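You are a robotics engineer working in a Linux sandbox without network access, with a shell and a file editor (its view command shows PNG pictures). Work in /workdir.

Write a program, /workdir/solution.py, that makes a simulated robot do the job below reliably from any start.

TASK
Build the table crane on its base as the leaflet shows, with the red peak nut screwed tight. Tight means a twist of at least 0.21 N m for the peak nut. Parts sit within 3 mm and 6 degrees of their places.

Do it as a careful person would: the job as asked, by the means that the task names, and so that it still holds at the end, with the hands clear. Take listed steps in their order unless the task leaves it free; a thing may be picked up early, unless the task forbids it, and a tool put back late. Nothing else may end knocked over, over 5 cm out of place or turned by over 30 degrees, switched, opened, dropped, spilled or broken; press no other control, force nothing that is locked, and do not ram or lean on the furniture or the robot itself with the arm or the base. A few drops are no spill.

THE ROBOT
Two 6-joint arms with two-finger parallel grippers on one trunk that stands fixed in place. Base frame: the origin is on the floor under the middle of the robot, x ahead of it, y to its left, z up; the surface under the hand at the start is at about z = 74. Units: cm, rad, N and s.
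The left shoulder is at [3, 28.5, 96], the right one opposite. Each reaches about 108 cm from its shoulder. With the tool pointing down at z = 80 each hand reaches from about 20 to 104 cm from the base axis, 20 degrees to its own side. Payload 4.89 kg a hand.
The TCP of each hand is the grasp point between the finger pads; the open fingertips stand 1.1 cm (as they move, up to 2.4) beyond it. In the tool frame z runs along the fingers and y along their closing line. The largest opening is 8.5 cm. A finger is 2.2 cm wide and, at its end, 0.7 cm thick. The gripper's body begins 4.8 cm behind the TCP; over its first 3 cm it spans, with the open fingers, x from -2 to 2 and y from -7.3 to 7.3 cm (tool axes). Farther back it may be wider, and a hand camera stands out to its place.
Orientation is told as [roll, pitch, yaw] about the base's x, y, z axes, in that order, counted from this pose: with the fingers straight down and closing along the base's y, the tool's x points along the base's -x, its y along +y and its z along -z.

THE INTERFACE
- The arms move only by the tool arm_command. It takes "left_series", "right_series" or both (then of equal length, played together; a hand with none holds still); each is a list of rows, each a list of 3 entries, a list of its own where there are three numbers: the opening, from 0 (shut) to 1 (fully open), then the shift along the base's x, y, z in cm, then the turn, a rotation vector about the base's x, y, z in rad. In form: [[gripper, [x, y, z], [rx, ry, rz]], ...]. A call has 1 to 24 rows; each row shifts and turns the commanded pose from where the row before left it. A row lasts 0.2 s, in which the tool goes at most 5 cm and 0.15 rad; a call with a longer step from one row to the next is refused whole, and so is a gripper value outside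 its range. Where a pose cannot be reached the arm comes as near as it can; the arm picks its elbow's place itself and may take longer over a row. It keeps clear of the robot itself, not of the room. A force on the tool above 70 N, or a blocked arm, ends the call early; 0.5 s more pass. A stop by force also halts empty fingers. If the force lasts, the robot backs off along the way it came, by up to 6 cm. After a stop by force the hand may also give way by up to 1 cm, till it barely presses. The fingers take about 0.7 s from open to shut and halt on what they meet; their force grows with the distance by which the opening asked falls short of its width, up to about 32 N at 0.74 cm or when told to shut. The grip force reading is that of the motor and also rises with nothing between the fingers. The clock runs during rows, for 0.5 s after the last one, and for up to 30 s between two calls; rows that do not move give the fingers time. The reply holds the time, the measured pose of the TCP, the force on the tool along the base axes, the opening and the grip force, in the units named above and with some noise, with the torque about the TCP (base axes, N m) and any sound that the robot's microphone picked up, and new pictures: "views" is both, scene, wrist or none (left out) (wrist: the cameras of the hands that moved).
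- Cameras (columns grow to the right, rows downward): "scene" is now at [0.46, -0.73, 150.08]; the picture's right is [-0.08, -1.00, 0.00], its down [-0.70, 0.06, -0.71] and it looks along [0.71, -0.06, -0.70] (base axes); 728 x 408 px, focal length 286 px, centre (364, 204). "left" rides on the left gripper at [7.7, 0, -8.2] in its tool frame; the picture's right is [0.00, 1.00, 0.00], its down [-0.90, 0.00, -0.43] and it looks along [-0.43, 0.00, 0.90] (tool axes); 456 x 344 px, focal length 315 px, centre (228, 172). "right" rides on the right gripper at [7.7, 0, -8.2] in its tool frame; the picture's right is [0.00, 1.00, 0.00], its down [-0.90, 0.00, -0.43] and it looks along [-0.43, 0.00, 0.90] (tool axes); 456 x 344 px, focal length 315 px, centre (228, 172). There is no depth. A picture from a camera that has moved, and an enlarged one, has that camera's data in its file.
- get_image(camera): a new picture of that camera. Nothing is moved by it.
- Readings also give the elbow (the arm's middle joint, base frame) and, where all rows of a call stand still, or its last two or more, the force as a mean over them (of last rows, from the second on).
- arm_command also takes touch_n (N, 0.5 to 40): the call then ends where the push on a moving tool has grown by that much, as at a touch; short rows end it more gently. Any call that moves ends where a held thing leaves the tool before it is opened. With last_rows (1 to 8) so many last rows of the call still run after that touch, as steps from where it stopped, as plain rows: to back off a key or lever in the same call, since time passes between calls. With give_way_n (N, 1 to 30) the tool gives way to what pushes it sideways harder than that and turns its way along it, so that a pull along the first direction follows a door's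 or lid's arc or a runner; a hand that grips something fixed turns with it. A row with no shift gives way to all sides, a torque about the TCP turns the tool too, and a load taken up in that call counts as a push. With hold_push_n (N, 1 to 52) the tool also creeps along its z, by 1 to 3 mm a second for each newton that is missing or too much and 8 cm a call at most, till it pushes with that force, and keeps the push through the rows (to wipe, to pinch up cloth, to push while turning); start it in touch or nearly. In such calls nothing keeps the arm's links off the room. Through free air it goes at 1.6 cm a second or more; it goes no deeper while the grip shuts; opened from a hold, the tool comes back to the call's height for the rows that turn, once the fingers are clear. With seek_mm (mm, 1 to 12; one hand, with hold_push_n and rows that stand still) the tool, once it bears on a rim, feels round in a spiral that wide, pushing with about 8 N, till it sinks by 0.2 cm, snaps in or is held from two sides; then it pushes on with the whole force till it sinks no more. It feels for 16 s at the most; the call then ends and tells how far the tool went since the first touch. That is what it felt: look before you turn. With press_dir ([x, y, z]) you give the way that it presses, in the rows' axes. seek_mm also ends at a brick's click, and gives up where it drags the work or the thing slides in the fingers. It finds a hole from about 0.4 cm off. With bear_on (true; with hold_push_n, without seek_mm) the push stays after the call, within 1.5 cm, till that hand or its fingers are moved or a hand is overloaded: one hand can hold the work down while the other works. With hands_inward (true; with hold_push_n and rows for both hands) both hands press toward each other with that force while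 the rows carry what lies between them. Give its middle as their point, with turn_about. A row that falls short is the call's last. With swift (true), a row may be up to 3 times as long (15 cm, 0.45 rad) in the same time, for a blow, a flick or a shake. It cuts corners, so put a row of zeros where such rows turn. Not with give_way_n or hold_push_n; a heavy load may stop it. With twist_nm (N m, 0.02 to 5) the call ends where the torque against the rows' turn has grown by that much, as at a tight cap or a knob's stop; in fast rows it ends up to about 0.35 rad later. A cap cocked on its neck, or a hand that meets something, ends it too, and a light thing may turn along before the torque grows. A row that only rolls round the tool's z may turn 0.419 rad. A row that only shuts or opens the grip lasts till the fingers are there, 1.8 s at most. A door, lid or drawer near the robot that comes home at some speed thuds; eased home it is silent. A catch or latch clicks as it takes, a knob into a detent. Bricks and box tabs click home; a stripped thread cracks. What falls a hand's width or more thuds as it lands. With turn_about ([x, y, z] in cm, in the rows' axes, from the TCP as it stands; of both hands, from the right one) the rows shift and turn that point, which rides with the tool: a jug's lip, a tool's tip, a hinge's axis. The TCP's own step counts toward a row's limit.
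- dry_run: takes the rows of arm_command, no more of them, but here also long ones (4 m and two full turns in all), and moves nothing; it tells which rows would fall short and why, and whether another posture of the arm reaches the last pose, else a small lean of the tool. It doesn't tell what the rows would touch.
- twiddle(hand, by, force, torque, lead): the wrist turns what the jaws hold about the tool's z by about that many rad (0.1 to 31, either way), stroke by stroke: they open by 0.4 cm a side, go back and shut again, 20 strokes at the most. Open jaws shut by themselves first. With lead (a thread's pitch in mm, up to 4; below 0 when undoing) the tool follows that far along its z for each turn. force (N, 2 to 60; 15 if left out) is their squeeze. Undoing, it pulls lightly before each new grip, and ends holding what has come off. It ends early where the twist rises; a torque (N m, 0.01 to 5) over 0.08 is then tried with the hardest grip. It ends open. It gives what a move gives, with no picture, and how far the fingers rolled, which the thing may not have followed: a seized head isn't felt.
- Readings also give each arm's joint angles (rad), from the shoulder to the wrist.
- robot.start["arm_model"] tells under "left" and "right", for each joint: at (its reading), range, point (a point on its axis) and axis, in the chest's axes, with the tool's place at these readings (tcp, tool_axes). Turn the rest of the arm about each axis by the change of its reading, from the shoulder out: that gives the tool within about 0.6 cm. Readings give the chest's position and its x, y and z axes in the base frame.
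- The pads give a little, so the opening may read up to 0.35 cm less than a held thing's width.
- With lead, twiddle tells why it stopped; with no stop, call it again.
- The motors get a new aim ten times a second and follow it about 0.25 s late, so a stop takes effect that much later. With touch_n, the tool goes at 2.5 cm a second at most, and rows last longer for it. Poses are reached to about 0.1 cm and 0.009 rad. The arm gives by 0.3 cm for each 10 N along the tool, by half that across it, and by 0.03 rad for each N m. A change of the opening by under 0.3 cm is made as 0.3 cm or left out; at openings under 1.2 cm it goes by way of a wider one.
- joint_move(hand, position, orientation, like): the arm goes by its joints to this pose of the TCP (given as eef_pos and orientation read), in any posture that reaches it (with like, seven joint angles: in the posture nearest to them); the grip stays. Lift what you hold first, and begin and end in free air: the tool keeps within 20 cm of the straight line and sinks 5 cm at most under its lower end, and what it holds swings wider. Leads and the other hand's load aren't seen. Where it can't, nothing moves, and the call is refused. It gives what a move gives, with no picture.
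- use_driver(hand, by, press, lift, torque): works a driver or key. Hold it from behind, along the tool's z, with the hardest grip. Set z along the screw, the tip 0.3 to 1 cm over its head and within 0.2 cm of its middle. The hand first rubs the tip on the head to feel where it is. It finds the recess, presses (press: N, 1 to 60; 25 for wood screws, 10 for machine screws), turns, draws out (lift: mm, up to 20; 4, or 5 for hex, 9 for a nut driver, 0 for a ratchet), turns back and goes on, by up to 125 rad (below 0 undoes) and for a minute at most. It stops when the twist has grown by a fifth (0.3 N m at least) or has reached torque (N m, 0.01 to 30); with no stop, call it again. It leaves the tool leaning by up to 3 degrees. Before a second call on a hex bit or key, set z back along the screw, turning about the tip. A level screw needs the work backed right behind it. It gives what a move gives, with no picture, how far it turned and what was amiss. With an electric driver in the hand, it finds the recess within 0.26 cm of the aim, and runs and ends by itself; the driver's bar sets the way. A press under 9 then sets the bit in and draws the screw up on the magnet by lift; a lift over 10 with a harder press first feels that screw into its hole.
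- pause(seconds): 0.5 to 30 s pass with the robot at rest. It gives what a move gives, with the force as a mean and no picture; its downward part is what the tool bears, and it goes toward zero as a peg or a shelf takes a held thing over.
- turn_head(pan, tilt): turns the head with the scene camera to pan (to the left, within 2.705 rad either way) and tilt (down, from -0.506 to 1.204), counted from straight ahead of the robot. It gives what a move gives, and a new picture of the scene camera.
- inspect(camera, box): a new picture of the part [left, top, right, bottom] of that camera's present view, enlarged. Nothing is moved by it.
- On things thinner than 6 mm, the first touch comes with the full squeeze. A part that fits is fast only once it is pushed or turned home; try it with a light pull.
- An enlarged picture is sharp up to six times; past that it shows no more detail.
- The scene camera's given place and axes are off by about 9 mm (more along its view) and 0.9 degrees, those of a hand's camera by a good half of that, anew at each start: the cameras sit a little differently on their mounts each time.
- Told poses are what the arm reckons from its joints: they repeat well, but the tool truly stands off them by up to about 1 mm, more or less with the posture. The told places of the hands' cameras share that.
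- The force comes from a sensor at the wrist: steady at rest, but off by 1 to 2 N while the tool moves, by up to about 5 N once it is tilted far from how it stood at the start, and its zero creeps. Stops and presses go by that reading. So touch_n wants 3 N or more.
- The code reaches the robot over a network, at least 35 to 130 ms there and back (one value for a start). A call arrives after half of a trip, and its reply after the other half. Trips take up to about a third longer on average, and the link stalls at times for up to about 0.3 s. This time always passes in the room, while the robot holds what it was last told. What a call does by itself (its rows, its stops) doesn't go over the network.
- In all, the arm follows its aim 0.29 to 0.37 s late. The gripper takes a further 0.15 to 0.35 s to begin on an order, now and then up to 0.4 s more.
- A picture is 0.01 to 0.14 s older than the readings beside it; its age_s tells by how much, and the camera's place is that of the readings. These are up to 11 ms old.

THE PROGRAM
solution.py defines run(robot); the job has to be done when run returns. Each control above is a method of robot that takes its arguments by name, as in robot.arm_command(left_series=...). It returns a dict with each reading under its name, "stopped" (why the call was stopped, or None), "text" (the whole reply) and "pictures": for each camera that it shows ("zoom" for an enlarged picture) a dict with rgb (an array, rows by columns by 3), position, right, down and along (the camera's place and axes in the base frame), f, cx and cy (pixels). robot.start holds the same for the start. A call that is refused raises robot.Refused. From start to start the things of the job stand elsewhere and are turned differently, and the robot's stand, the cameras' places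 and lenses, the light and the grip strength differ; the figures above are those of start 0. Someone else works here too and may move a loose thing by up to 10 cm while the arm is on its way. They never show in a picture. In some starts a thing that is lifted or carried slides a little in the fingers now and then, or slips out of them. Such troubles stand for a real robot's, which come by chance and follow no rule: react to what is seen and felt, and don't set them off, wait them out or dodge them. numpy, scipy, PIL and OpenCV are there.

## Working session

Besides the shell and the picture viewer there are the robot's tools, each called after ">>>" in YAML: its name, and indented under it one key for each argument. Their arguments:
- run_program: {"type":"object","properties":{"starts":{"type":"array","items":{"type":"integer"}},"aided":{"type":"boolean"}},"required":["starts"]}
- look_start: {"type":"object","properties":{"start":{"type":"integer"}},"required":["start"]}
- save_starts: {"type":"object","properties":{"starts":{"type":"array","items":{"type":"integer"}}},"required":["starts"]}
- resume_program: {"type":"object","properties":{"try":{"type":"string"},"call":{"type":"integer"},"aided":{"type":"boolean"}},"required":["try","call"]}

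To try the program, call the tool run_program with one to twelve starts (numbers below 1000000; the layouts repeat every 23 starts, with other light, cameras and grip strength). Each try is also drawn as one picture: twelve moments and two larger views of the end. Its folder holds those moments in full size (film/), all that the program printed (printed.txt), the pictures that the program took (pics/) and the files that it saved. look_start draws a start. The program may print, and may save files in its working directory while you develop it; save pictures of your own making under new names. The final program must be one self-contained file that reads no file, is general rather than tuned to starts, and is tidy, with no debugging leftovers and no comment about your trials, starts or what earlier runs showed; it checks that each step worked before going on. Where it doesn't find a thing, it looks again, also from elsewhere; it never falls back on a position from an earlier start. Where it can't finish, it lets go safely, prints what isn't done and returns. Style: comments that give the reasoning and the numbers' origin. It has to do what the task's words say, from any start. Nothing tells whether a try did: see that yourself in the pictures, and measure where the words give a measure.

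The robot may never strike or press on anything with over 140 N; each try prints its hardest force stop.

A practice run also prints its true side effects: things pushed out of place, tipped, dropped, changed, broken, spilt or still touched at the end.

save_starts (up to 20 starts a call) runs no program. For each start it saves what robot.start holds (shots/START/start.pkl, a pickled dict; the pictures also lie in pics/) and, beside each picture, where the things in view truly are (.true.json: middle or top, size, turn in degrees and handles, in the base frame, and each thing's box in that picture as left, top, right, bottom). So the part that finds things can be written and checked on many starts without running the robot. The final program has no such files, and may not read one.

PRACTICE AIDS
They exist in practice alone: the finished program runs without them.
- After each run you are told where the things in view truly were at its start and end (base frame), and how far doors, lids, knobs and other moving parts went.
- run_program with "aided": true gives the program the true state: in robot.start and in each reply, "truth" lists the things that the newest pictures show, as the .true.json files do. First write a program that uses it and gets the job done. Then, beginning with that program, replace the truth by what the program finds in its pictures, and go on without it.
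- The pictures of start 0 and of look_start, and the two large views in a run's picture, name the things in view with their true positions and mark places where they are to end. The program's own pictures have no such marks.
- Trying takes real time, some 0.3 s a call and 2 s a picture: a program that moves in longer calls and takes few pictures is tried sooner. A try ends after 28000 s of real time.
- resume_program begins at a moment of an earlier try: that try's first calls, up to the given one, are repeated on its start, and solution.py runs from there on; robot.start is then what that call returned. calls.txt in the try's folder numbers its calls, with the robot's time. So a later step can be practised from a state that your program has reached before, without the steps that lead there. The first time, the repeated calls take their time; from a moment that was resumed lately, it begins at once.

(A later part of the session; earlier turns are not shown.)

```bash
cd /workdir; cat src/f_plan.py
```

```text
# ------------------------------------------------------------------ planning

MOST_TILT = 62 * DEG    # beyond this the wrist comes down to the table
LEAST_SPARE = .5        # stretch kept in hand, as the elbow is slow near straight
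WAY_ROOM = 1.3          # room kept on the way between places
LOOSE_HEIGHT = 6.6      # the tallest loose part
CARRY = 3.              # what one more carry costs, as against a poor grip or a tilted hand
LIFT = 2.5              # height above a grip or a place at which a way begins or ends


def tilts(tools):
    return np.arccos(np.clip(-tools[..., 2, 2], -1, 1))


def level_pads(shape, tools, roll=0.):
    """Whether the pads close about level.  A round part would roll away from others; one with flat sides may lie askew."""
    return np.abs(tools[:, 2, 1]) < (.14 if shape.round else .72) + roll


def arm_line(arm, A, B):
    """Poses from A to B with the last joint turning evenly, so that it never meets its end stop."""
    roll = arm.rolls(np.array([A, B]))
    angle = abs(roll[1] - roll[0]) + 1.2 * length(A[:3, 2] - B[:3, 2])
    t = np.linspace(0, 1, int(max(apart(A, B)[0] / 1.2, angle / .07)) + 2)
    mixed = np.multiply.outer(1 - t, A) + np.multiply.outer(t, B)
    return arm.tools(mixed[:, :3, 3], unit(mixed[:, :3, 2]), roll[0] * (1 - t) + roll[1] * t)


def find_way(world, arm, A, B, gap, things, load=None):
    """Legs of a short, free way from A to B, or None.  If it can, it passes above any loose part, as one may have been moved."""
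    return way_above(world, arm, A, B, gap, things, load, LOOSE_HEIGHT) or way_above(world, arm, A, B, gap, things, load, 0)


def way_above(world, arm, A, B, gap, things, load, height):
    ends = np.array([A, B])
    end_room = world.hand_room(arm, ends, gap, things, load)
    end_spare = min(arm.spare(ends).min(), LEAST_SPARE) - .05
    rolls = arm.rolls(ends)
    # If it can be helped, a part isn't carried over the table's front edge, where it would be lost if it slipped.
    least_x = min(*ends[:, 0, 3], *world.spots[:, 0]) - 2 if height and load is not None else 0
    known = {}

    def free(P, Q):
        key = P.tobytes() + Q.tobytes()
        if key not in known:
            leg = arm_line(arm, P, Q)
            known[key] = None
            if arm.spare(leg).min() > end_spare and leg[:, 0, 3].min() > least_x:
                # Near its ends a way can't have more room than they have.
                away = np.linalg.norm(leg[:, None, :3, 3] - ends[:, :3, 3], axis=2)
                needed = np.minimum(WAY_ROOM, (np.minimum(end_room - .1, .6) + .07 * away).min(1))
                floor = np.clip(1.5 * (np.linalg.norm(leg[:, None, :2, 3] - ends[:, :2, 3], axis=2).min(1) - 5), 0, height)
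                if all((world.hand_room(arm, leg[k], gap, things, load, floor[k]) >= needed[k]).all()
                       for k in (slice(2, None, 5), slice(None))):
                    known[key] = leg
        return known[key]

    def corner(k, d, tilt=1.):
        """End k shifted by d, with that share of its tilt, and drawn in toward the shoulder as far as the reach demands."""
        p = ends[k, :3, 3] + d - np.arange(0, 25, 1.5)[:, None] * unit((ends[k, :3, 3] - arm.root) * [1, 1, 0])
        tools = arm.tools(p, np.tile(unit(ends[k, :3, 2] * [tilt, tilt, 1]), (len(p), 1)), np.full(len(p), rolls[k]))
        return tools[np.argmax(arm.spare(tools) > LEAST_SPARE + .3)]

    def ways():
        yield [A, B]
        low = min(A[2, 3], B[2, 3])
        levels = world.table + np.array([7, 10, 13, 17, 22, 28, 34, 40, 47])
        for z in levels[levels > low + 1]:
            above = [corner(k, (z - T[2, 3]) * UP) if z > T[2, 3] + .5 else T for k, T in enumerate(ends)]
            yield from ([A, above[0], B], [A, above[1], B], [A, *above, B])
        # A hand that is tilted far may have to be righted before it can swing round.
        for z in levels[levels > low + 4][::2]:
            above = [corner(k, max(z - T[2, 3], 0) * UP) for k, T in enumerate(ends)]
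            righted = [corner(k, max(z - T[2, 3], 0) * UP, .4) for k, T in enumerate(ends)]
            yield [A, above[0], *righted, above[1], B]
        # Out from under the jib, or round the tower: corners drawn by lot.
        lots = np.random.default_rng(0)
        exits = [[corner(k, d) for d in lots.uniform([-16, -16, 0], [8, 16, 14], (40, 3))] for k in (0, 1)]
        exits = [[T] + [Q for Q in drawn if free(*[(T, Q), (Q, T)][k]) is not None][:6]
                 for k, (T, drawn) in enumerate(zip(ends, exits))]
        for P, Q, z in itertools.product(*exits, levels[[3, 6, 8]]):
            above = [corner(k, T[:3, 3] - ends[k, :3, 3] + max(z - T[2, 3], 0) * UP) for k, T in enumerate((P, Q))]
            yield [A, P, *above, Q, B]

    for stops in ways():
        pairs = [(P, Q) for P, Q in zip(stops, stops[1:]) if sum(apart(P, Q)) > 1e-3] or [(A, B)]
        if all(free(P, Q) is not None for P, Q in pairs):
            return [free(P, Q) for P, Q in pairs]
    return None


def stance_costs(world, arm, shape, T, grips, things, rise, rolls=(0,), shut_cost=.6):
    """For each grip on a part at T: the cost of the best tool pose (inf if there is none), and that pose.

    The hand has to be free to rise that far from it.  A roll tips the hand about its x axis for more reach;
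    the part then rights itself between the closing pads.  shut_cost is paid where the way straight up is barred.
    """
    tips = [pose([0, 0, fingertip(g.width) - .5]) for g in grips]
    rolled = np.array([[g.tool @ tip @ pose([0, 0, -g.width / 2 * abs(a)], turn([a, 0, 0])) @ inverse(tip)
                        for a in rolls] for g, tip in zip(grips, tips)])
    tools = (T @ shape.alike[None, :, None] @ rolled[:, None]).reshape(-1, 4, 4)
    count = len(shape.alike) * len(rolls)
    roll = np.abs(np.resize(rolls, len(tools)))
    ok = (tilts(tools) < MOST_TILT) & level_pads(shape, tools, roll)
    cost = np.full(len(tools), np.inf)
    high = [t for t in things if t.middle[2] > world.table + LOOSE_HEIGHT]
    for gap in {g.open for g in grips}:
        i = np.flatnonzero(ok & np.repeat([g.open == gap for g in grips], count))
        spare = np.minimum(arm.spare(tools[i]), arm.spare(shifted(tools[i], rise * UP)))
        i, spare = i[spare > LEAST_SPARE], spare[spare > LEAST_SPARE]
        room = np.full(len(i), np.inf)
        for up in (0, rise / 2, rise):
            if len(i):
                room = np.minimum(room, world.hand_room(arm, shifted(tools[i], up * UP), gap, things))
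                i, spare, room = i[room > .15], spare[room > .15], room[room > .15]
        if len(i):
            shut = np.min([world.hand_room(arm, shifted(tools[i], up * UP), gap, high) for up in (7, 12, 17, 22)], 0) < .8
            cost[i] = (.8 * tilts(tools[i]) ** 2 + 8 * roll[i] + .6 * np.maximum(0, 1 - room / .6) + np.where(shut, shut_cost, 0)
                       + .4 * np.maximum(0, 1 - spare / 2.5) + .03 * arm.rolls(tools[i]) ** 2)
    cost, tools = cost.reshape(len(grips), count), tools.reshape(len(grips), count, 4, 4)
    best = cost.argmin(1)
    return cost.min(1), tools[np.arange(len(grips)), best]


def cheapest(options):
    return min(cost.min() for cost, _ in options.values())


class Move:
    """One carry: a hand takes a part with a grip at pick and lets go of it at place; if final, that is on the crane.

    A move without a place is a rough pinch, after which the part is set down as well as may be.
    """

    def __init__(self, cost, hand, thing, grip, pick, place, final):
        self.cost, self.hand, self.thing, self.grip = cost, hand, thing, grip
        self.pick, self.place, self.final = pick, place, final


class Planner:
    def __init__(self, world, hands):
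        self.world, self.hands = world, hands
        self.cleared = {}    # for each part, where it lay when it was last found to stay within reach
        self.failed = []     # tool poses at which something went wrong

    def next_move(self):
        """The next carry: one that tidies up or makes room for later steps if that is needed, else one that serves this step."""
        world, number, step = self.world, len(self.world.crane), self.world.step
        for thing in world.awkward():
            move = None if thing.vague else self.put_aside(thing)
            move = move or self.pinch(thing) or self.make_room(thing)
            if move:
                return move
        move = self.bring_base() if number == 1 else self.rescue() if step.name in ('mast', 'deck', 'jib') else None
        if move:
            return move
        places = self.places(number, world.things)
        picks = {thing: self.picks(thing, world.others(thing)) for thing in world.loose(step.name)}
        moves = [move for thing in picks for move in self.direct(thing, picks[thing], places)]
        for move in sorted(moves, key=lambda move: move.cost)[:6]:
            if self.passable(move, picks[move.thing], step.depth + 1):
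                return move
        # Either the place is hemmed in, or the parts lie badly.
        if cheapest(places) > cheapest(self.places(number, world.others(*world.loose()))) + 1:
            thing = min(world.loose(), key=lambda t: length(t.middle - world.place[:3, 3]) - t.shape.radius)
            move = self.put_aside(thing) or self.pinch(thing)
            if move:
                return move
        for thing in picks:
            move = self.detour(thing, picks[thing], places) or self.make_room(thing) or self.pinch(thing)
            if move:
                return move
        raise Stuck(('no hand can take the %s to its place' if picks else 'the %s is nowhere to be seen') % step.name)

    def passable(self, move, picks, rise):
        """Whether there are ways to the part and on to its place.  If there is none to it, that pick is struck off."""
        world, hand, shape, above = self.world, move.hand, move.thing.shape, shifted(move.pick, LIFT * UP)
        if not find_way(world, hand.arm, hand.rest, above, move.grip.open, world.things):
            costs, tools = picks[hand]
            costs[np.abs(tools - move.pick)[:, :3, :3].max((1, 2)) < .1] = np.inf
            return False
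        return bool(find_way(world, hand.arm, above, shifted(move.place, rise * UP), move.grip.width,
                             world.others(move.thing), carried(shape, move.grip.tool)))

    def places(self, number, things, crane=None):
        """Options to put in the part with this number.  The wrist turns the nut, so that has to be held from straight above."""
        step, part = STEPS[number - 1], (crane or self.world.foreseen())[number]
        return self.options(part.shape, part.pose, things, step.depth + 1, .01 if step.name == 'nut' else math.pi)

    def put_aside(self, thing):
        """A move to a spot where a part can be had when its turn comes."""
        world, number = self.world, last_turn(thing.shape)
        ahead = world.foreseen()[len(world.crane):number]
        places = self.places(number, world.others(*world.loose()) + ahead)
        return self.detour(thing, self.picks(thing, world.others(thing)), places, ahead)

    def rescue(self):
        """A move for a part that the growing crane would shut in."""
        world = self.world
        for thing in world.loose():
            number = last_turn(thing.shape)
            if number > len(world.crane) and length(thing.middle - self.cleared.get(thing, 0)) > .5:
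                gone = [t for t in world.loose() if last_turn(t.shape) < number]
                then = world.others(thing, *gone) + world.foreseen()[len(world.crane):number]
                self.cleared[thing] = thing.middle
                # A grip that only just works may not work by then; at a cost of 1.3 the hand is tilted by about 50 degrees.
                now = cheapest(self.picks(thing, world.others(thing, *gone)))
                fair = self.within_reach(thing, then, max(1.3, now + .5))
                move = None if fair else self.put_aside(thing) or self.make_room(thing)
                if move:
                    del self.cleared[thing]
                    return move
        return None

    def within_reach(self, thing, things, limit=np.inf):
        """Whether a hand can take a part, at less than that cost, and bring it out."""
        for hand, (cost, tools) in self.picks(thing, things).items():
            for k in np.argsort(cost)[:2]:
                grip = thing.shape.grips[k]
                if cost[k] < limit and find_way(self.world, hand.arm, shifted(tools[k], LIFT * UP), hand.rest, grip.width,
                                              things, carried(thing.shape, grip.tool)):
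                    return True
        return False

    def make_room(self, thing):
        """A move that takes a neighbour away, if neighbours are what keeps the hands off a part."""
        world = self.world
        gaps = {t: world.part_room(thing, [t]) + length(t.middle - thing.middle) / 5 for t in world.loose() if t is not thing}
        near = sorted((t for t in gaps if gaps[t] < 6), key=gaps.get)
        if self.within_reach(thing, world.others(thing)) or not self.within_reach(thing, world.others(thing, *near)):
            return None
        alone = [t for t in near if self.within_reach(thing, world.others(thing, t))]
        return next(filter(None, map(self.put_aside, alone + near)), None)

    def bring_base(self):
        """A move that slides the base, as little as may be, to where the hands reach all of the crane."""
        world = self.world
        base = world.crane[0]
        fixed = world.others(base, *world.loose())

        def serves(T):
            crane = world.foreseen(T)
            return all(cheapest(self.places(n, fixed + crane[:n], crane)) < 1.1 for n in (10, 13, 15, 14, 11, 12))

        def in_the_way(shift):
            path = [Thing(base.shape, shifted(base.pose, t * shift)) for t in np.linspace(0, 1, int(length(shift)) + 2)[1:]]
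            return [t for t in world.others(base) if world.part_room(t, path) < min(.8, world.part_room(t, [base]) - .05)]

        if serves(base.pose):
            return None
        shifts = grid(np.arange(-18, 1, 1.5), np.arange(-15, 16, 1.5), (0,))
        # Putting a part out of the way counts as much as 4 cm more of sliding.
        blocks = [in_the_way(shift) for shift in shifts]
        for k in np.argsort([length(shift) + 4 * len(things) for shift, things in zip(shifts, blocks)]):
            T = shifted(base.pose, shifts[k])
            if not set(blocks[k]) & set(fixed) and serves(T):
                if blocks[k]:
                    move = self.put_aside(blocks[k][0])
                else:
                    things = world.others(base)
                    picks = self.picks(base, things)
                    hand = min(picks, key=lambda h: picks[h][0].min())
                    best = picks[hand][0].argmin()
                    pick = picks[hand][1][best]
                    move = Move(0, hand, base, base.shape.grips[best], pick, shifted(pick, shifts[k]), False)
                if move and np.isfinite(move.cost):
                    return move
        return None

    def options(self, shape, T, things, rise=LIFT, pitch=math.pi, **more):
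        """For each hand, the cost of every grip on a part at T, and the tool poses."""
        ks = [k for k, g in enumerate(shape.grips) if g.pitch <= pitch]
        found = {}
        for hand in self.hands:
            cost, tools = np.full(len(shape.grips), np.inf), np.zeros((len(shape.grips), 4, 4))
            cost[ks], tools[ks] = stance_costs(self.world, hand.arm, shape, T, [shape.grips[k] for k in ks], things, rise, **more)
            found[hand] = (cost + self.penalties(tools), tools)
        return found

    def picks(self, thing, things):
        """Options to take a part where it is, with rolled hands if no level hand does well."""
        found = self.options(thing.shape, thing.pose, things)
        if cheapest(found) > .8:
            found = self.options(thing.shape, thing.pose, things, rolls=np.arange(-15, 16, 5) * DEG)
        own = np.array([g.cost for g in thing.shape.grips])
        return {hand: (cost + own, tools) for hand, (cost, tools) in found.items()}

    def direct(self, thing, picks, places):
        """Moves that take a part to its place with one grip, the best first."""
        moves = []
        for hand in self.hands:
            cost = picks[hand][0] + places[hand][0]
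            moves += [Move(cost[k], hand, thing, thing.shape.grips[k], picks[hand][1][k], places[hand][1][k], True)
                      for k in np.argsort(cost)[:4] if np.isfinite(cost[k])]
        return sorted(moves, key=lambda move: move.cost)

    def free_spots(self, thing, things, count=14):
        """Well spaced spots on the table, those with much room and near the part first."""
        points = np.c_[self.world.spots, np.full(len(self.world.spots), self.world.table)]
        room = np.full(len(points), 9. + thing.shape.radius)
        for other in things:
            room = np.minimum(room, np.linalg.norm(points[:, None, :2] - other.balls[0][:, ::3, :2], axis=2).min(1))
        merit = room - .08 * np.linalg.norm(points - thing.middle, axis=1) - .15 * np.maximum(points[:, 0] - 74, 0)
        spots = []
        while len(spots) < count and merit.max() > -np.inf:
            spots.append(points[merit.argmax()])
            merit[np.linalg.norm(points - spots[-1], axis=1) < 6] = -np.inf
        return spots

    def detour(self, thing, picks, places, ahead=()):
        """A move that sets a part down where, or as, it is fewer carries from its place.

        ahead: parts of the crane that will stand by then.
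        """
        shape, world = thing.shape, self.world
        own = np.array([g.cost for g in shape.grips])
        levels = np.array([rest_costs(shape, k) for k in range(len(shape.rests))])
        # What is still to pay once the part is held with a grip: its place, or another rest and so on.
        onward = {hand: places[hand][0] + own for hand in self.hands}
        for _ in shape.rests:
            from_rest = (levels + np.minimum(*onward.values())).min(1)
            by_table = (levels + from_rest[:, None]).min(0) + own + CARRY
            onward = {hand: np.minimum(cost, by_table) for hand, cost in onward.items()}
        now, then = world.others(thing), world.others(thing) + list(ahead)
        ideals = (levels + np.minimum(*(cost for cost, _ in picks.values()))).min(1) + from_rest
        spots = self.free_spots(thing, then)
        best = None
        for r in np.argsort(ideals):
            for rank, spot in enumerate(spots):
                if np.isinf(ideals[r]) or best and best.cost < ideals[r] + .15 * rank:
                    break
                for yaw in np.arange(0, 360, 30) * DEG:
                    T = lying(shape, shape.rests[r], yaw, spot)
                    if world.part_room(Thing(shape, T), then) < 1.5:
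                        continue
                    cost, hand, k, tool = self.best_stance(shape, T, now, levels[r], {h: picks[h][0] for h in picks})
                    if np.isfinite(cost) and not (best and cost + from_rest[r] > best.cost):
                        cost += self.best_stance(shape, T, then, levels[r], onward, shut_cost=5)[0] + .05 * rank
                        move = Move(cost, hand, thing, shape.grips[k], picks[hand][1][k], tool, False)
                        if cost < (best.cost if best else np.inf) and self.passable(move, picks, LIFT):
                            best = move
        return best

    def pinch(self, thing):
        """A move that takes a part anyhow, when none of its own grips leads anywhere."""
        world, grips = self.world, list_pinches(thing)
        for k in range(0, min(len(grips), 1500), 150):
            moves = []
            for hand in self.hands:
                costs, tools = stance_costs(world, hand.arm, thing.shape, thing.pose, grips[k:k + 150], world.things, LIFT)
                moves += [Move(cost + grip.cost, hand, thing, grip, tool, None, False)
                          for cost, grip, tool in zip(costs + self.penalties(tools), grips[k:], tools) if np.isfinite(cost)]
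            for move in sorted(moves, key=lambda move: move.cost)[:12]:
                # Should the part slip out, the pads mustn't shut on something else.
                arm, gaps = move.hand.arm, np.arange(0, move.grip.width, 1.5)
                if (all(world.hand_room(arm, move.pick[None], gap, world.others(thing))[0] > -.3 for gap in gaps)
                        and find_way(world, arm, move.hand.rest, shifted(move.pick, LIFT * UP), move.grip.open, world.things)):
                    return move
        return None

    def way_down(self, hand):
        """The tool pose at which a hand sets down what it holds: in a rest, or as near to one as the hand can turn it."""
        world, thing, things = self.world, hand.holds, self.world.others(hand.holds)
        shape, gap = thing.shape, hand.width + 2 * SLACK
        costs, downs = release_costs(shape, hand.grip[:3, :3])
        # Where the fingers stand out beyond the part, it has to fall the last bit.
        balls = np.vstack([pad_balls(gap), gripper_balls(gap) + [0, 0, 0, .25]])
        falls = (apply(hand.grip, balls[:, :3]) @ downs.T + balls[:, 3:]).max(0) + .25 - (shape.corners @ downs.T).max(0)
        falls, spots = np.maximum(falls, 0), self.free_spots(thing, things, 8)
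        for k, spot in itertools.product(np.argsort(costs + 1.5 * falls)[:12], spots):
            poses = lying(shape, shape.lowered(downs[k]), np.arange(0, 360, 30) * DEG, spot + falls[k] * UP)
            tools = poses[[world.part_room(Thing(shape, T), things) > 2 for T in poses]] @ hand.grip
            tools = tools[hand.arm.spare(shifted(tools, 2 * LIFT * UP)) > 2] if len(tools) else tools
            for tool in sorted(tools, key=lambda T: apart(T, hand.tool)[1]):
                if (world.hand_room(hand.arm, shifted(tool, np.outer([0, LIFT, 9], UP)), gap, things).min() > .15
                        and find_way(world, hand.arm, shifted(hand.tool, LIFT * UP), shifted(tool, LIFT * UP), hand.gap, things, hand.load)):
                    return tool
        raise Stuck('there is no place to set the %s down' % shape.name)

    def penalties(self, tools):
        """Tool poses at which something went wrong before are tried again only if nothing else is nearly as good."""
        return sum((np.abs(tools - tool)[:, :3] < [.3, .3, .3, 1.5]).all((1, 2)) for tool in self.failed)

    def best_stance(self, shape, T, things, least, dues, **more):
        """Tries the most promising grips on a part at T.  Gives cost (with its dues), hand, grip number and tool pose."""
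        best = (np.inf, None, None, None)
        for hand in self.hands:
            promise = least + dues[hand]
            ks = [k for k in np.argsort(promise)[:6] if np.isfinite(promise[k])]
            if ks:
                cost, tools = stance_costs(self.world, hand.arm, shape, T, [shape.grips[k] for k in ks], things, LIFT, **more)
                cost += dues[hand][ks]
                if cost.min() < best[0]:
                    best = (cost.min(), hand, ks[cost.argmin()], tools[cost.argmin()])
        return best


def lying(shape, rest, yaw, spot):
    """The pose of a part in one of its rests, with its middle over a spot."""
    T = spin(yaw) @ rest
    return shifted(T, spot - apply(T, shape.middle[None])[..., 0, :] * [1, 1, 0])


@functools.lru_cache(None)
def rest_costs(shape, number):
    """What each grip costs at the least on a part in one of its rests on an empty table."""
    costs = []
    for grip in shape.grips:
        tools = shape.rests[number] @ shape.alike @ grip.tool
        balls = np.vstack([pad_balls(grip.open), gripper_balls(grip.open) + [0, 0, 0, .25]])
        low = (apply(tools, balls[:, :3])[..., 2] - balls[:, 3]).min(1)
        ok = (tilts(tools) < MOST_TILT) & level_pads(shape, tools) & (low > .15)
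        costs.append(np.where(ok, .8 * tilts(tools) ** 2, np.inf).min())
    return np.array(costs)


@functools.lru_cache(None)
def handy_downs(shape):
    """The directions that point down in those rests from which a part's own grips lead back to its usual one."""
    grips = np.isfinite([rest_costs(shape, k) for k in range(len(shape.rests))])
    return shape.downs[np.linalg.matrix_power(grips @ grips.T, 4)[0]].reshape(-1, 3)


def release_costs(shape, axes):
    """Costs of letting go of a part with one or another direction of it pointing down, and these directions.

    axes: the tool's, in the part's frame.  The part should be near a handy rest, and should lie low so that it can't fall far.
    """
    t, a = grid(np.arange(0, 61, 10) * DEG, np.arange(0, 360, 15) * DEG)[23:].T
    downs = np.vstack([handy_downs(shape), np.c_[np.sin(t) * np.cos(a), np.sin(t) * np.sin(a), np.cos(t)] @ axes.T])
    tilt, askew = (np.arccos(np.clip(x, -1, 1)) for x in (downs @ axes[:, 2], (downs @ handy_downs(shape).T).max(1)))
    height = ((shape.corners - shape.middle) @ downs.T).max(0)
    return np.where(tilt < MOST_TILT, 2 * askew + .3 * height + .3 * tilt ** 2, np.inf), downs


def list_pinches(thing):
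    """Grips on any two opposite patches of a part as it lies, the best first: firm, near its middle, and fit to right it."""
    shape, axes = thing.shape, thing.pose[:3, :3]
    skin, up = shape.skin[np.linalg.norm(shape.skin - shape.middle, axis=1) < 8] - shape.middle, axes[2]
    # The pads close level, or along one of the part's own axes.
    lines = np.vstack([spin(np.arange(0, 360, 20) * DEG)[:, :3, 0] @ axes, np.eye(3), -np.eye(3)])
    grips = []
    for y, pitch in itertools.product(lines[np.abs(lines @ up) < .72], np.array([0, -25, 25, -50, 50]) * DEG):
        z = turn(pitch * y) @ unit((y @ up) * y - up)
        R = np.c_[np.cross(y, z), y, z]
        points, turning = skin @ R, release_costs(shape, R)[0].min()
        for x in np.arange(-5.6, 5.7, .7):
            strip = points[np.abs(points[:, 0] - x) < 1.1]
            for tip in strip[:, 2].min() + np.array([.7, 1.3, 2.2, 3.2, 4.4]) if len(strip) else ():
                under = strip[(strip[:, 2] < tip) & (strip[:, 2] > tip - 3.75)]
                low, high = under[:, 1].min(initial=0), under[:, 1].max(initial=0)
                one, other = under[under[:, 1] < low + .15, ::2], under[under[:, 1] > high - .15, ::2]
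                if 1 < high - low < 7 and len(one) and len(other):
                    # How far the two patches face each other; the pads' friction holds an offset of a fifth of the width.
                    facing = np.minimum(one.max(0), other.max(0)) - np.maximum(one.min(0), other.min(0))
                    if facing.min() > -.2 * (high - low):
                        width = math.ceil(4 * (high - low)) / 4
                        tool = pose(shape.middle + R @ [x, (low + high) / 2, tip - fingertip(width)], R)
                        lever = length(np.vstack([one, other]).mean(0))
                        grips.append(Grip(tool, width, turning + .2 * lever - .7 * np.minimum(facing, 1).sum()))
    return sorted(grips, key=lambda grip: grip.cost)
```

```bash
cd /workdir; cat src/j_build.py
```

```text
# ----------------------------------------------------------------- building

GENTLE = 30        # slows a straight move to 0.8 cm a second, so that a touch stops it within 0.2 cm
PITCH_MM = 1.25    # of the nut's thread, from how far it sinks in a turn
TORQUE = .27       # the task asks for 0.21 N m; the reading is off by up to 0.03
PATIENCE = 12      # how much may go wrong at one step


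class Builder:
    def __init__(self, robot):
        self.robot = robot
        self.hands = [Hand(robot, side) for side in ('left', 'right')]
        self.world = World(74.)
        self.watcher = Watcher(self.world, self.hands)
        self.planner = Planner(self.world, self.hands)
        self.tight = False
        self.aim = np.eye(4)    # the tool pose at which a hand was last to take or seat a part
        self.unsure_at = None   # a point round which the table needs a new look
        self.crane_unsure = False

    def build(self):
        """Does the next thing that needs doing, until all is done or too much has gone wrong at one step."""
        world, troubles = self.world, collections.Counter()
        while True:
            number = len(world.crane)
            try:
                if not number:
                    self.watcher.get_bearings(.4 * math.sin(2 * troubles[0]))
                    self.unsure_at = world.crane[0].middle if self.watcher.missing() else None
                elif self.work():
                    return
            except (Trouble, self.robot.Refused) as trouble:
                print('Step %d: %s.' % (number, trouble))
                troubles[number] += getattr(trouble, 'weight', 1)
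                if troubles[number] >= PATIENCE:
                    raise Stuck('step %d went wrong too often' % number)
                self.take_stock(trouble)

    def take_stock(self, trouble):
        """Notes what a trouble means for the steps that follow."""
        hand = self.watcher.active
        if isinstance(trouble, Dropped):
            self.forget(hand.holds)
            hand.holds = None
        elif not isinstance(trouble, Changed):
            self.planner.failed.append(self.aim)
        if self.unsure_at is None:
            self.unsure_at = self.aim[:3, 3] if apart(self.aim, hand.tool)[0] < 15 else hand.tool[:3, 3]

    def forget(self, thing):
        self.unsure_at = thing.middle
        self.world.things = self.world.others(thing)

    def work(self):
        """Does one piece of work.  Gives whether the crane is finished."""
        world, watcher = self.world, self.watcher
        self.tight = self.tight and len(world.crane) > NUT
        if watcher.active.holds:
            self.put_down(watcher.active, self.planner.way_down(watcher.active), LIFT)
        elif self.crane_unsure:
            self.crane_unsure = False
            watcher.audit()
        elif self.unsure_at is not None:
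            point, self.unsure_at = self.unsure_at, None
            watcher.look_round(point)
        elif len(world.crane) > NUT and not self.tight:
            self.tighten()
            self.square_up()
        elif not world.step:
            self.square_up()
            return True
        elif not any(world.adopt(thing) for thing in world.loose()):
            self.carry(self.planner.next_move())
        return False

    def carry(self, move):
        note('move', move.hand.side, move.thing.shape.name, move.final, move.cost, move.grip.pitch / DEG, tilts(move.pick) / DEG)
        self.take(move)
        if move.thing is self.world.crane[0]:
            self.slide(move.hand, move.place[:3, 3] - move.pick[:3, 3])
        elif move.final:
            self.put_in(move.hand, move.place)
        else:
            self.put_down(move.hand, move.place, LIFT)

    def take(self, move):
        """Looks at a part from close by, goes round it, grips it and checks the grip's width."""
        world, watcher, hand, thing, grip = self.world, self.watcher, move.hand, move.thing, move.grip
        name, planned, self.aim = thing.shape.name, thing.pose, move.pick
        watcher.go(hand, watcher.vantage(hand, move.pick, grip.open, thing, apply(move.pick, [[0, 0, 1]])[0], (6, 9)), grip.open)
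        views = [hand.look()]
        if watcher.refit(thing, views) is False:
            if thing in world.crane:
                self.crane_unsure = True
            else:
                self.forget(thing)
            raise Changed('the %s is no longer where it was' % name)
        if watcher.strike_missing(views, thing):
            raise Changed('a part beside the %s is no longer where it was' % name)
        pick = thing.pose @ inverse(planned) @ move.pick
        if not self.suits(hand, pick, grip.open, world.others(thing)):
            raise Trouble('the %s lies otherwise than planned' % name)
        self.go_round(hand, pick, name)
        hand.set_gap(0)
        note('gap', hand.gap, grip.width)
        # The pads give by up to 0.35 cm.
        if not -.5 < hand.gap - grip.width < .3:
            hand.set_gap(max(grip.open, hand.gap + 2 * SLACK))
            hand.straight(shifted(hand.tool, LIFT * UP))
            raise Trouble('the fingers did not close on the %s as they should' % name)
        hand.holds, hand.grip, hand.width = thing, grip.tool, grip.width

    def go_round(self, hand, tool, name):
        """Lowers the open fingers round a part, ready to stop at a touch."""
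        above = shifted(tool, LIFT * UP)
        way = find_way(self.world, hand.arm, hand.tool, above, hand.gap, self.world.things)
        # Feeling for a touch makes the hand slow, so a long way is gone without.
        if not way or len(way) > 1:
            self.watcher.go(hand, above)
            way = []
        stopped = hand.follow(way + [line(above if way else hand.tool, tool)], touch_n=5)
        note('at pick', stopped, hand.tool[:3, 3] - tool[:3, 3])
        if apart(hand.tool, tool)[0] > .3:
            hand.straight(shifted(hand.tool, LIFT * UP))
            raise Trouble('the hand did not get round the %s: %s' % (name, stopped))

    def suits(self, hand, T, gap, things):
        """Whether a hand can take up a pose, to within the models' doubt."""
        return hand.arm.spare(T[None])[0] > .1 and self.world.hand_room(hand.arm, T[None], gap, things)[0] > -.05

    def let_go(self, hand):
        hand.holds = None
        hand.set_gap(hand.width + 2 * SLACK)

    def look_back(self, hand, thing):
        """Draws the open hand away from a part and looks at it."""
        gap = hand.opening * FULL_GAP
        self.watcher.go(hand, self.watcher.vantage(hand, hand.tool, gap, thing, thing.middle, (6, 9)), lift=LIFT)
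        return hand.look()

    def check_grip(self, hand, view):
        """Measures how the part sits in the fingers, where it may have slid or turned.  Gives whether that was clear."""
        thing = hand.holds
        score, T = find_in_hand(thing.shape, thing.pose, view)
        change = inverse(hand.tool) @ T @ hand.grip
        note('in hand', thing.shape.name, score, change[:3, 3], turn_vector(change[:3, :3]) / DEG, hand.gap)
        if score > GOOD:
            thing.pose, hand.grip = T, inverse(T) @ hand.tool
        return score > GOOD

    def put_down(self, hand, place, lift):
        """Sets the held part on the table, with the tool about at place."""
        world, watcher, thing = self.world, self.watcher, hand.holds
        goal, self.aim = place @ inverse(hand.grip), place
        watcher.go(hand, shifted(place, LIFT * UP), lift=lift)
        view = hand.look()
        if watcher.strike_missing([view], thing):
            self.unsure_at = place[:3, 3]
        self.check_grip(hand, view)
        # A part that has turned in the fingers is levelled again, as far as the hand has room.
        if self.suits(hand, goal @ hand.grip, hand.width + 2 * SLACK, world.others(thing)):
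            place = goal @ hand.grip
            if sum(apart(hand.tool, shifted(place, LIFT * UP))) > .3:
                hand.straight(shifted(place, LIFT * UP))
        stopped = hand.straight(shifted(place, -.6 * UP), GENTLE / 1.5, touch_n=3)
        note('down', stopped, hand.tool[:3, 3] - place[:3, 3])
        if apply(thing.pose, thing.shape.corners)[:, 2].min() > world.table + .8:
            hand.straight(shifted(hand.tool, LIFT * UP))
            world.spots = world.spots[np.linalg.norm(world.spots - thing.middle[:2], axis=1) > 8]
            raise Changed('something is in the way where the %s was to be set down' % thing.shape.name)
        self.let_go(hand)
        thing.pose, thing.resting = goal, True
        if watcher.refit(thing, [self.look_back(hand, thing)]) is False:
            self.forget(thing)
            raise Changed('the %s did not stay as it was set down' % thing.shape.name)

    def slide(self, hand, shift):
        """Slides the gripped base over the table."""
        base = hand.holds
        try:
            hand.straight(shifted(hand.tool, shift), 8)
        except Dropped:
            print('The base has slipped out of the fingers.')
        self.let_go(hand)
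        base.pose = upright(base.pose, self.world.table)
        self.crane_unsure = not self.watcher.check_built(base, self.watcher.sights([self.look_back(hand, base)], base))

    def put_in(self, hand, place):
        """Takes the held part to its place on the crane, seats it, lets go and checks that it sits."""
        world, watcher, thing, step = self.world, self.watcher, hand.holds, self.world.step
        below, clear, lift, self.aim = world.crane[step.on], step.depth + .7, LIFT, place
        # Of the part's poses that are alike, the one that will match its seat is kept.
        hand.grip = inverse(world.place) @ place
        thing.pose = hand.tool @ inverse(hand.grip)

        def goal(height=0.):
            return shifted(world.place @ hand.grip, height * UP)

        # The chamfers take up about 0.15 cm; after two misses the hand feels round by that much.
        for aside in np.array([(0, 0, 0), (0, 0, 0), (1, 0, 0), (-1, 0, 0), (0, 1, 0), (0, -1, 0)]) * .14:
            above = watcher.vantage(hand, goal(clear - LIFT), hand.gap, below, world.place[:3, 3], (LIFT + 1, LIFT + 4))
            watcher.go(hand, above, lift=lift)
            sights, lift = [], 0
            for last in (False, True):
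                view = hand.look()
                if not self.check_grip(hand, view):
                    raise Trouble('it is not clear how the %s sits in the fingers' % step.name)
                sights += watcher.sights([view], below)
                seen = watcher.check_built(below, sights)
                if seen is False or last and seen is None and below is world.crane[0]:
                    self.crane_unsure = True
                    raise Changed('the %s is not where it was' % below.shape.name)
                if not all(self.suits(hand, goal(h), hand.width + SLACK, world.others(thing)) for h in (0, clear)):
                    raise Trouble('as the %s sits in the fingers, the hand has no room at its place' % step.name)
                if not last:
                    watcher.go(hand, goal(clear))
            if self.seat_part(hand, step, shifted(goal(), aside), clear):
                break
            hand.straight(goal(clear), 4)
        else:
            raise Trouble('the %s does not go in' % step.name)
        self.let_go(hand)
        thing.pose = shifted(world.place, THREAD * UP * (step.name == 'nut'))
        if step.name != 'nut':
            self.check_seated(hand, thing, below)
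        if not world.adopt(thing):
            raise Trouble('the %s does not sit in its place' % step.name)

    def seat_part(self, hand, step, goal, clear):
        """Lowers the held part into its place.  Gives whether it went all the way."""
        hand.straight(shifted(goal, clear * UP))
        note('above', hand.tool[:3, 3] - goal[:3, 3])
        # The arm gives by 0.3 cm for each 10 N, so it aims that much lower, and by 0.2 cm more for the doubt in height.
        end = THREAD * (step.name == 'nut')
        stopped = hand.straight(shifted(goal, (end - .2 - .03 * step.push) * UP), GENTLE, touch_n=step.push)
        note('push', stopped, hand.tool[:3, 3] - goal[:3, 3], hand.force)
        return hand.tool[2, 3] - goal[2, 3] < end + SEATED

    def check_seated(self, hand, thing, below):
        """Looks how a part that was just let go sits; in doubt, again from both sides."""
        world, watcher = self.world, self.watcher
        views = [self.look_back(hand, thing)]
        for doubt, reaches in (([.1, .1, .3, .03, .03, .05], (.3, .15, .1)), (LEANING / 3, (1, .7, .5, .3, .15, .1))):
            watcher.check_built(below, watcher.sights(views, below))
            sights = watcher.sights(views, thing)
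            T = fit(thing.shape, world.place, sights, doubt, reaches)
            score, seen = judge(thing.shape, T, sights, True)
            change = inverse(world.place) @ T
            note('seated', thing.shape.name, score, seen, change[:3, 3], turn_vector(change[:3, :3]) / DEG)
            if len(views) > 1 or score > GOOD + .1 and length(change[:3, 3]) < SEATED:
                break
            views += watcher.look_at(hand, thing.middle, 22, (1.3, .3), (-1.3, .3))
        thing.pose, thing.resting = T, False
        if score < GOOD:
            self.forget(thing)
            raise Changed('the %s is not to be seen in its place' % thing.shape.name)

    def reach_nut(self):
        """Brings open fingers round the nut's ring from straight above."""
        world, watcher, (jib, nut) = self.world, self.watcher, self.world.crane[JIB:NUT + 1]
        options = self.planner.options(nut.shape, nut.pose, world.others(nut), LIFT, .01)
        own = np.array([grip.cost for grip in nut.shape.grips])
        hand = min(self.hands, key=lambda h: (options[h][0] + own).min() - (h is watcher.active))
        k = (options[hand][0] + own).argmin()
        if np.isinf(options[hand][0][k]):
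            raise Stuck('no hand reaches the nut')
        self.aim, grip, before = options[hand][1][k], nut.shape.grips[k], nut.pose
        watcher.go(hand, shifted(self.aim, 5 * UP), grip.open)
        watcher.check_built(jib, watcher.sights([hand.look()], jib))
        self.go_round(hand, shifted(self.aim, (nut.pose - before)[:3, 3] * [1, 1, 0]), 'nut')
        hand.width = grip.width
        return hand

    def tighten(self):
        """Screws the nut down until the twist rises, and checks that it is then on its seat."""
        world, watcher, hand = self.world, self.watcher, self.watcher.active
        jib, nut = world.crane[JIB:NUT + 1]
        if length(hand.tool[:3, 3] - nut.middle) > 2 or tilts(hand.tool) > 3 * DEG:
            hand = self.reach_nut()
        above_nut = hand.tool[2, 3] - nut.pose[2, 3]
        # The thread takes about 38 rad.  The wrist drifts as it twiddles, so it is centred again every 9 rad.
        for _ in range(7):
            hand.straight(pose(nut.pose[:3, 3] + above_nut * UP, swing(hand.tool[:3, 2], -UP) @ hand.tool[:3, :3]), 4)
            reply = hand.read(self.robot.twiddle(hand=hand.side, by=9., lead=PITCH_MM, torque=TORQUE))
            hand.opening = hand.gap / FULL_GAP
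            views, seat_z = [hand.look()], seat(STEPS[NUT - 1], jib.pose)[2, 3]
            nut.pose = upright(nut.pose, max(nut.pose[2, 3] - reply['fingers rolled'] * PITCH_MM / 20 / math.pi, seat_z))
            if watcher.check_built(nut, watcher.sights(views, nut)) is False:
                world.crane = world.crane[:NUT]
                self.forget(nut)
                raise Changed('the nut is not on its stud')
            height = nut.pose[2, 3] - seat_z
            note('twiddle', reply['stopped'], reply['fingers rolled'], height, reply[hand.side + '_torque'], hand.tool[:3, 3] - nut.pose[:3, 3])
            if 'torque' in (reply['stopped'] or ''):
                self.tight = height < SEATED
                if self.tight:
                    nut.pose = seat(STEPS[NUT - 1], jib.pose)
                    break
                # It binds above its seat, so it is eased by a quarter turn to let it settle.
                hand.read(self.robot.twiddle(hand=hand.side, by=-1.5))
        hand.straight(shifted(hand.tool, LIFT * UP))
        if not self.tight:
            raise Stuck('the nut does not get tight')

    def square_up(self):
        """Checks the crane and turns the jib back in line with the base.  Tightening twists the tower by the play of its joints."""
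        world, (base, jib) = self.world, (self.world.crane[0], self.world.crane[JIB])
        for last in (False, False, True):
            self.watcher.audit()
            twist = heading(inverse(base.pose) @ jib.pose)
            note('twist', twist / DEG, (inverse(base.pose) @ jib.pose)[:3, 3], turn_vector((inverse(base.pose) @ jib.pose)[:3, :3]) / DEG)
            # 0.9 degrees are under 3 mm at the jib's tip.
            if abs(twist) < .9 * DEG or last:
                return
            hand = self.reach_nut()
            hand.set_gap(0)
            # The twist limit is far under what would undo the nut.
            stopped = hand.straight(turned_about(hand.tool, jib.pose[:3, 3], turn(-twist * UP)), 8, twist_nm=.1)
            note('turned', stopped)
            self.let_go(hand)
            hand.straight(shifted(hand.tool, LIFT * UP))
            deck = world.crane[JIB - 1]
            world.shift(deck, turned_about(deck.pose, jib.pose[:3, 3], turn(-twist * UP)))

    def withdraw(self):
        """Leaves nothing in the fingers and takes both hands away from the table."""
        for hand in sorted(self.hands, key=lambda hand: hand is not self.watcher.active):
            try:
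                if hand.holds:
                    self.put_down(hand, self.planner.way_down(hand), LIFT)
            except (Trouble, self.robot.Refused) as trouble:
                print('Letting go: %s.' % trouble)
            try:
                if hand.holds:
                    hand.straight(shifted(hand.tool, (self.world.table - hand.tool[2, 3]) * UP), 10, touch_n=3)
            except (Trouble, self.robot.Refused) as trouble:
                print('Letting go: %s.' % trouble)
            try:
                if hand.holds:
                    self.let_go(hand)
                self.watcher.go(hand, hand.rest)
            except (Trouble, self.robot.Refused) as trouble:
                print('Drawing back: %s.' % trouble)


def run(robot):
    builder = Builder(robot)
    try:
        builder.build()
        print('The crane is built and its nut is tight.')
    except Trouble as trouble:
        left = [step.name for step in STEPS[max(len(builder.world.crane) - 1, 0):]]
        print('Gave up: %s. Not built in: %s. The nut is %s.'
              % (trouble, ', '.join(left) or 'nothing', 'tight' if builder.tight else 'not tight'))
    builder.withdraw()
```

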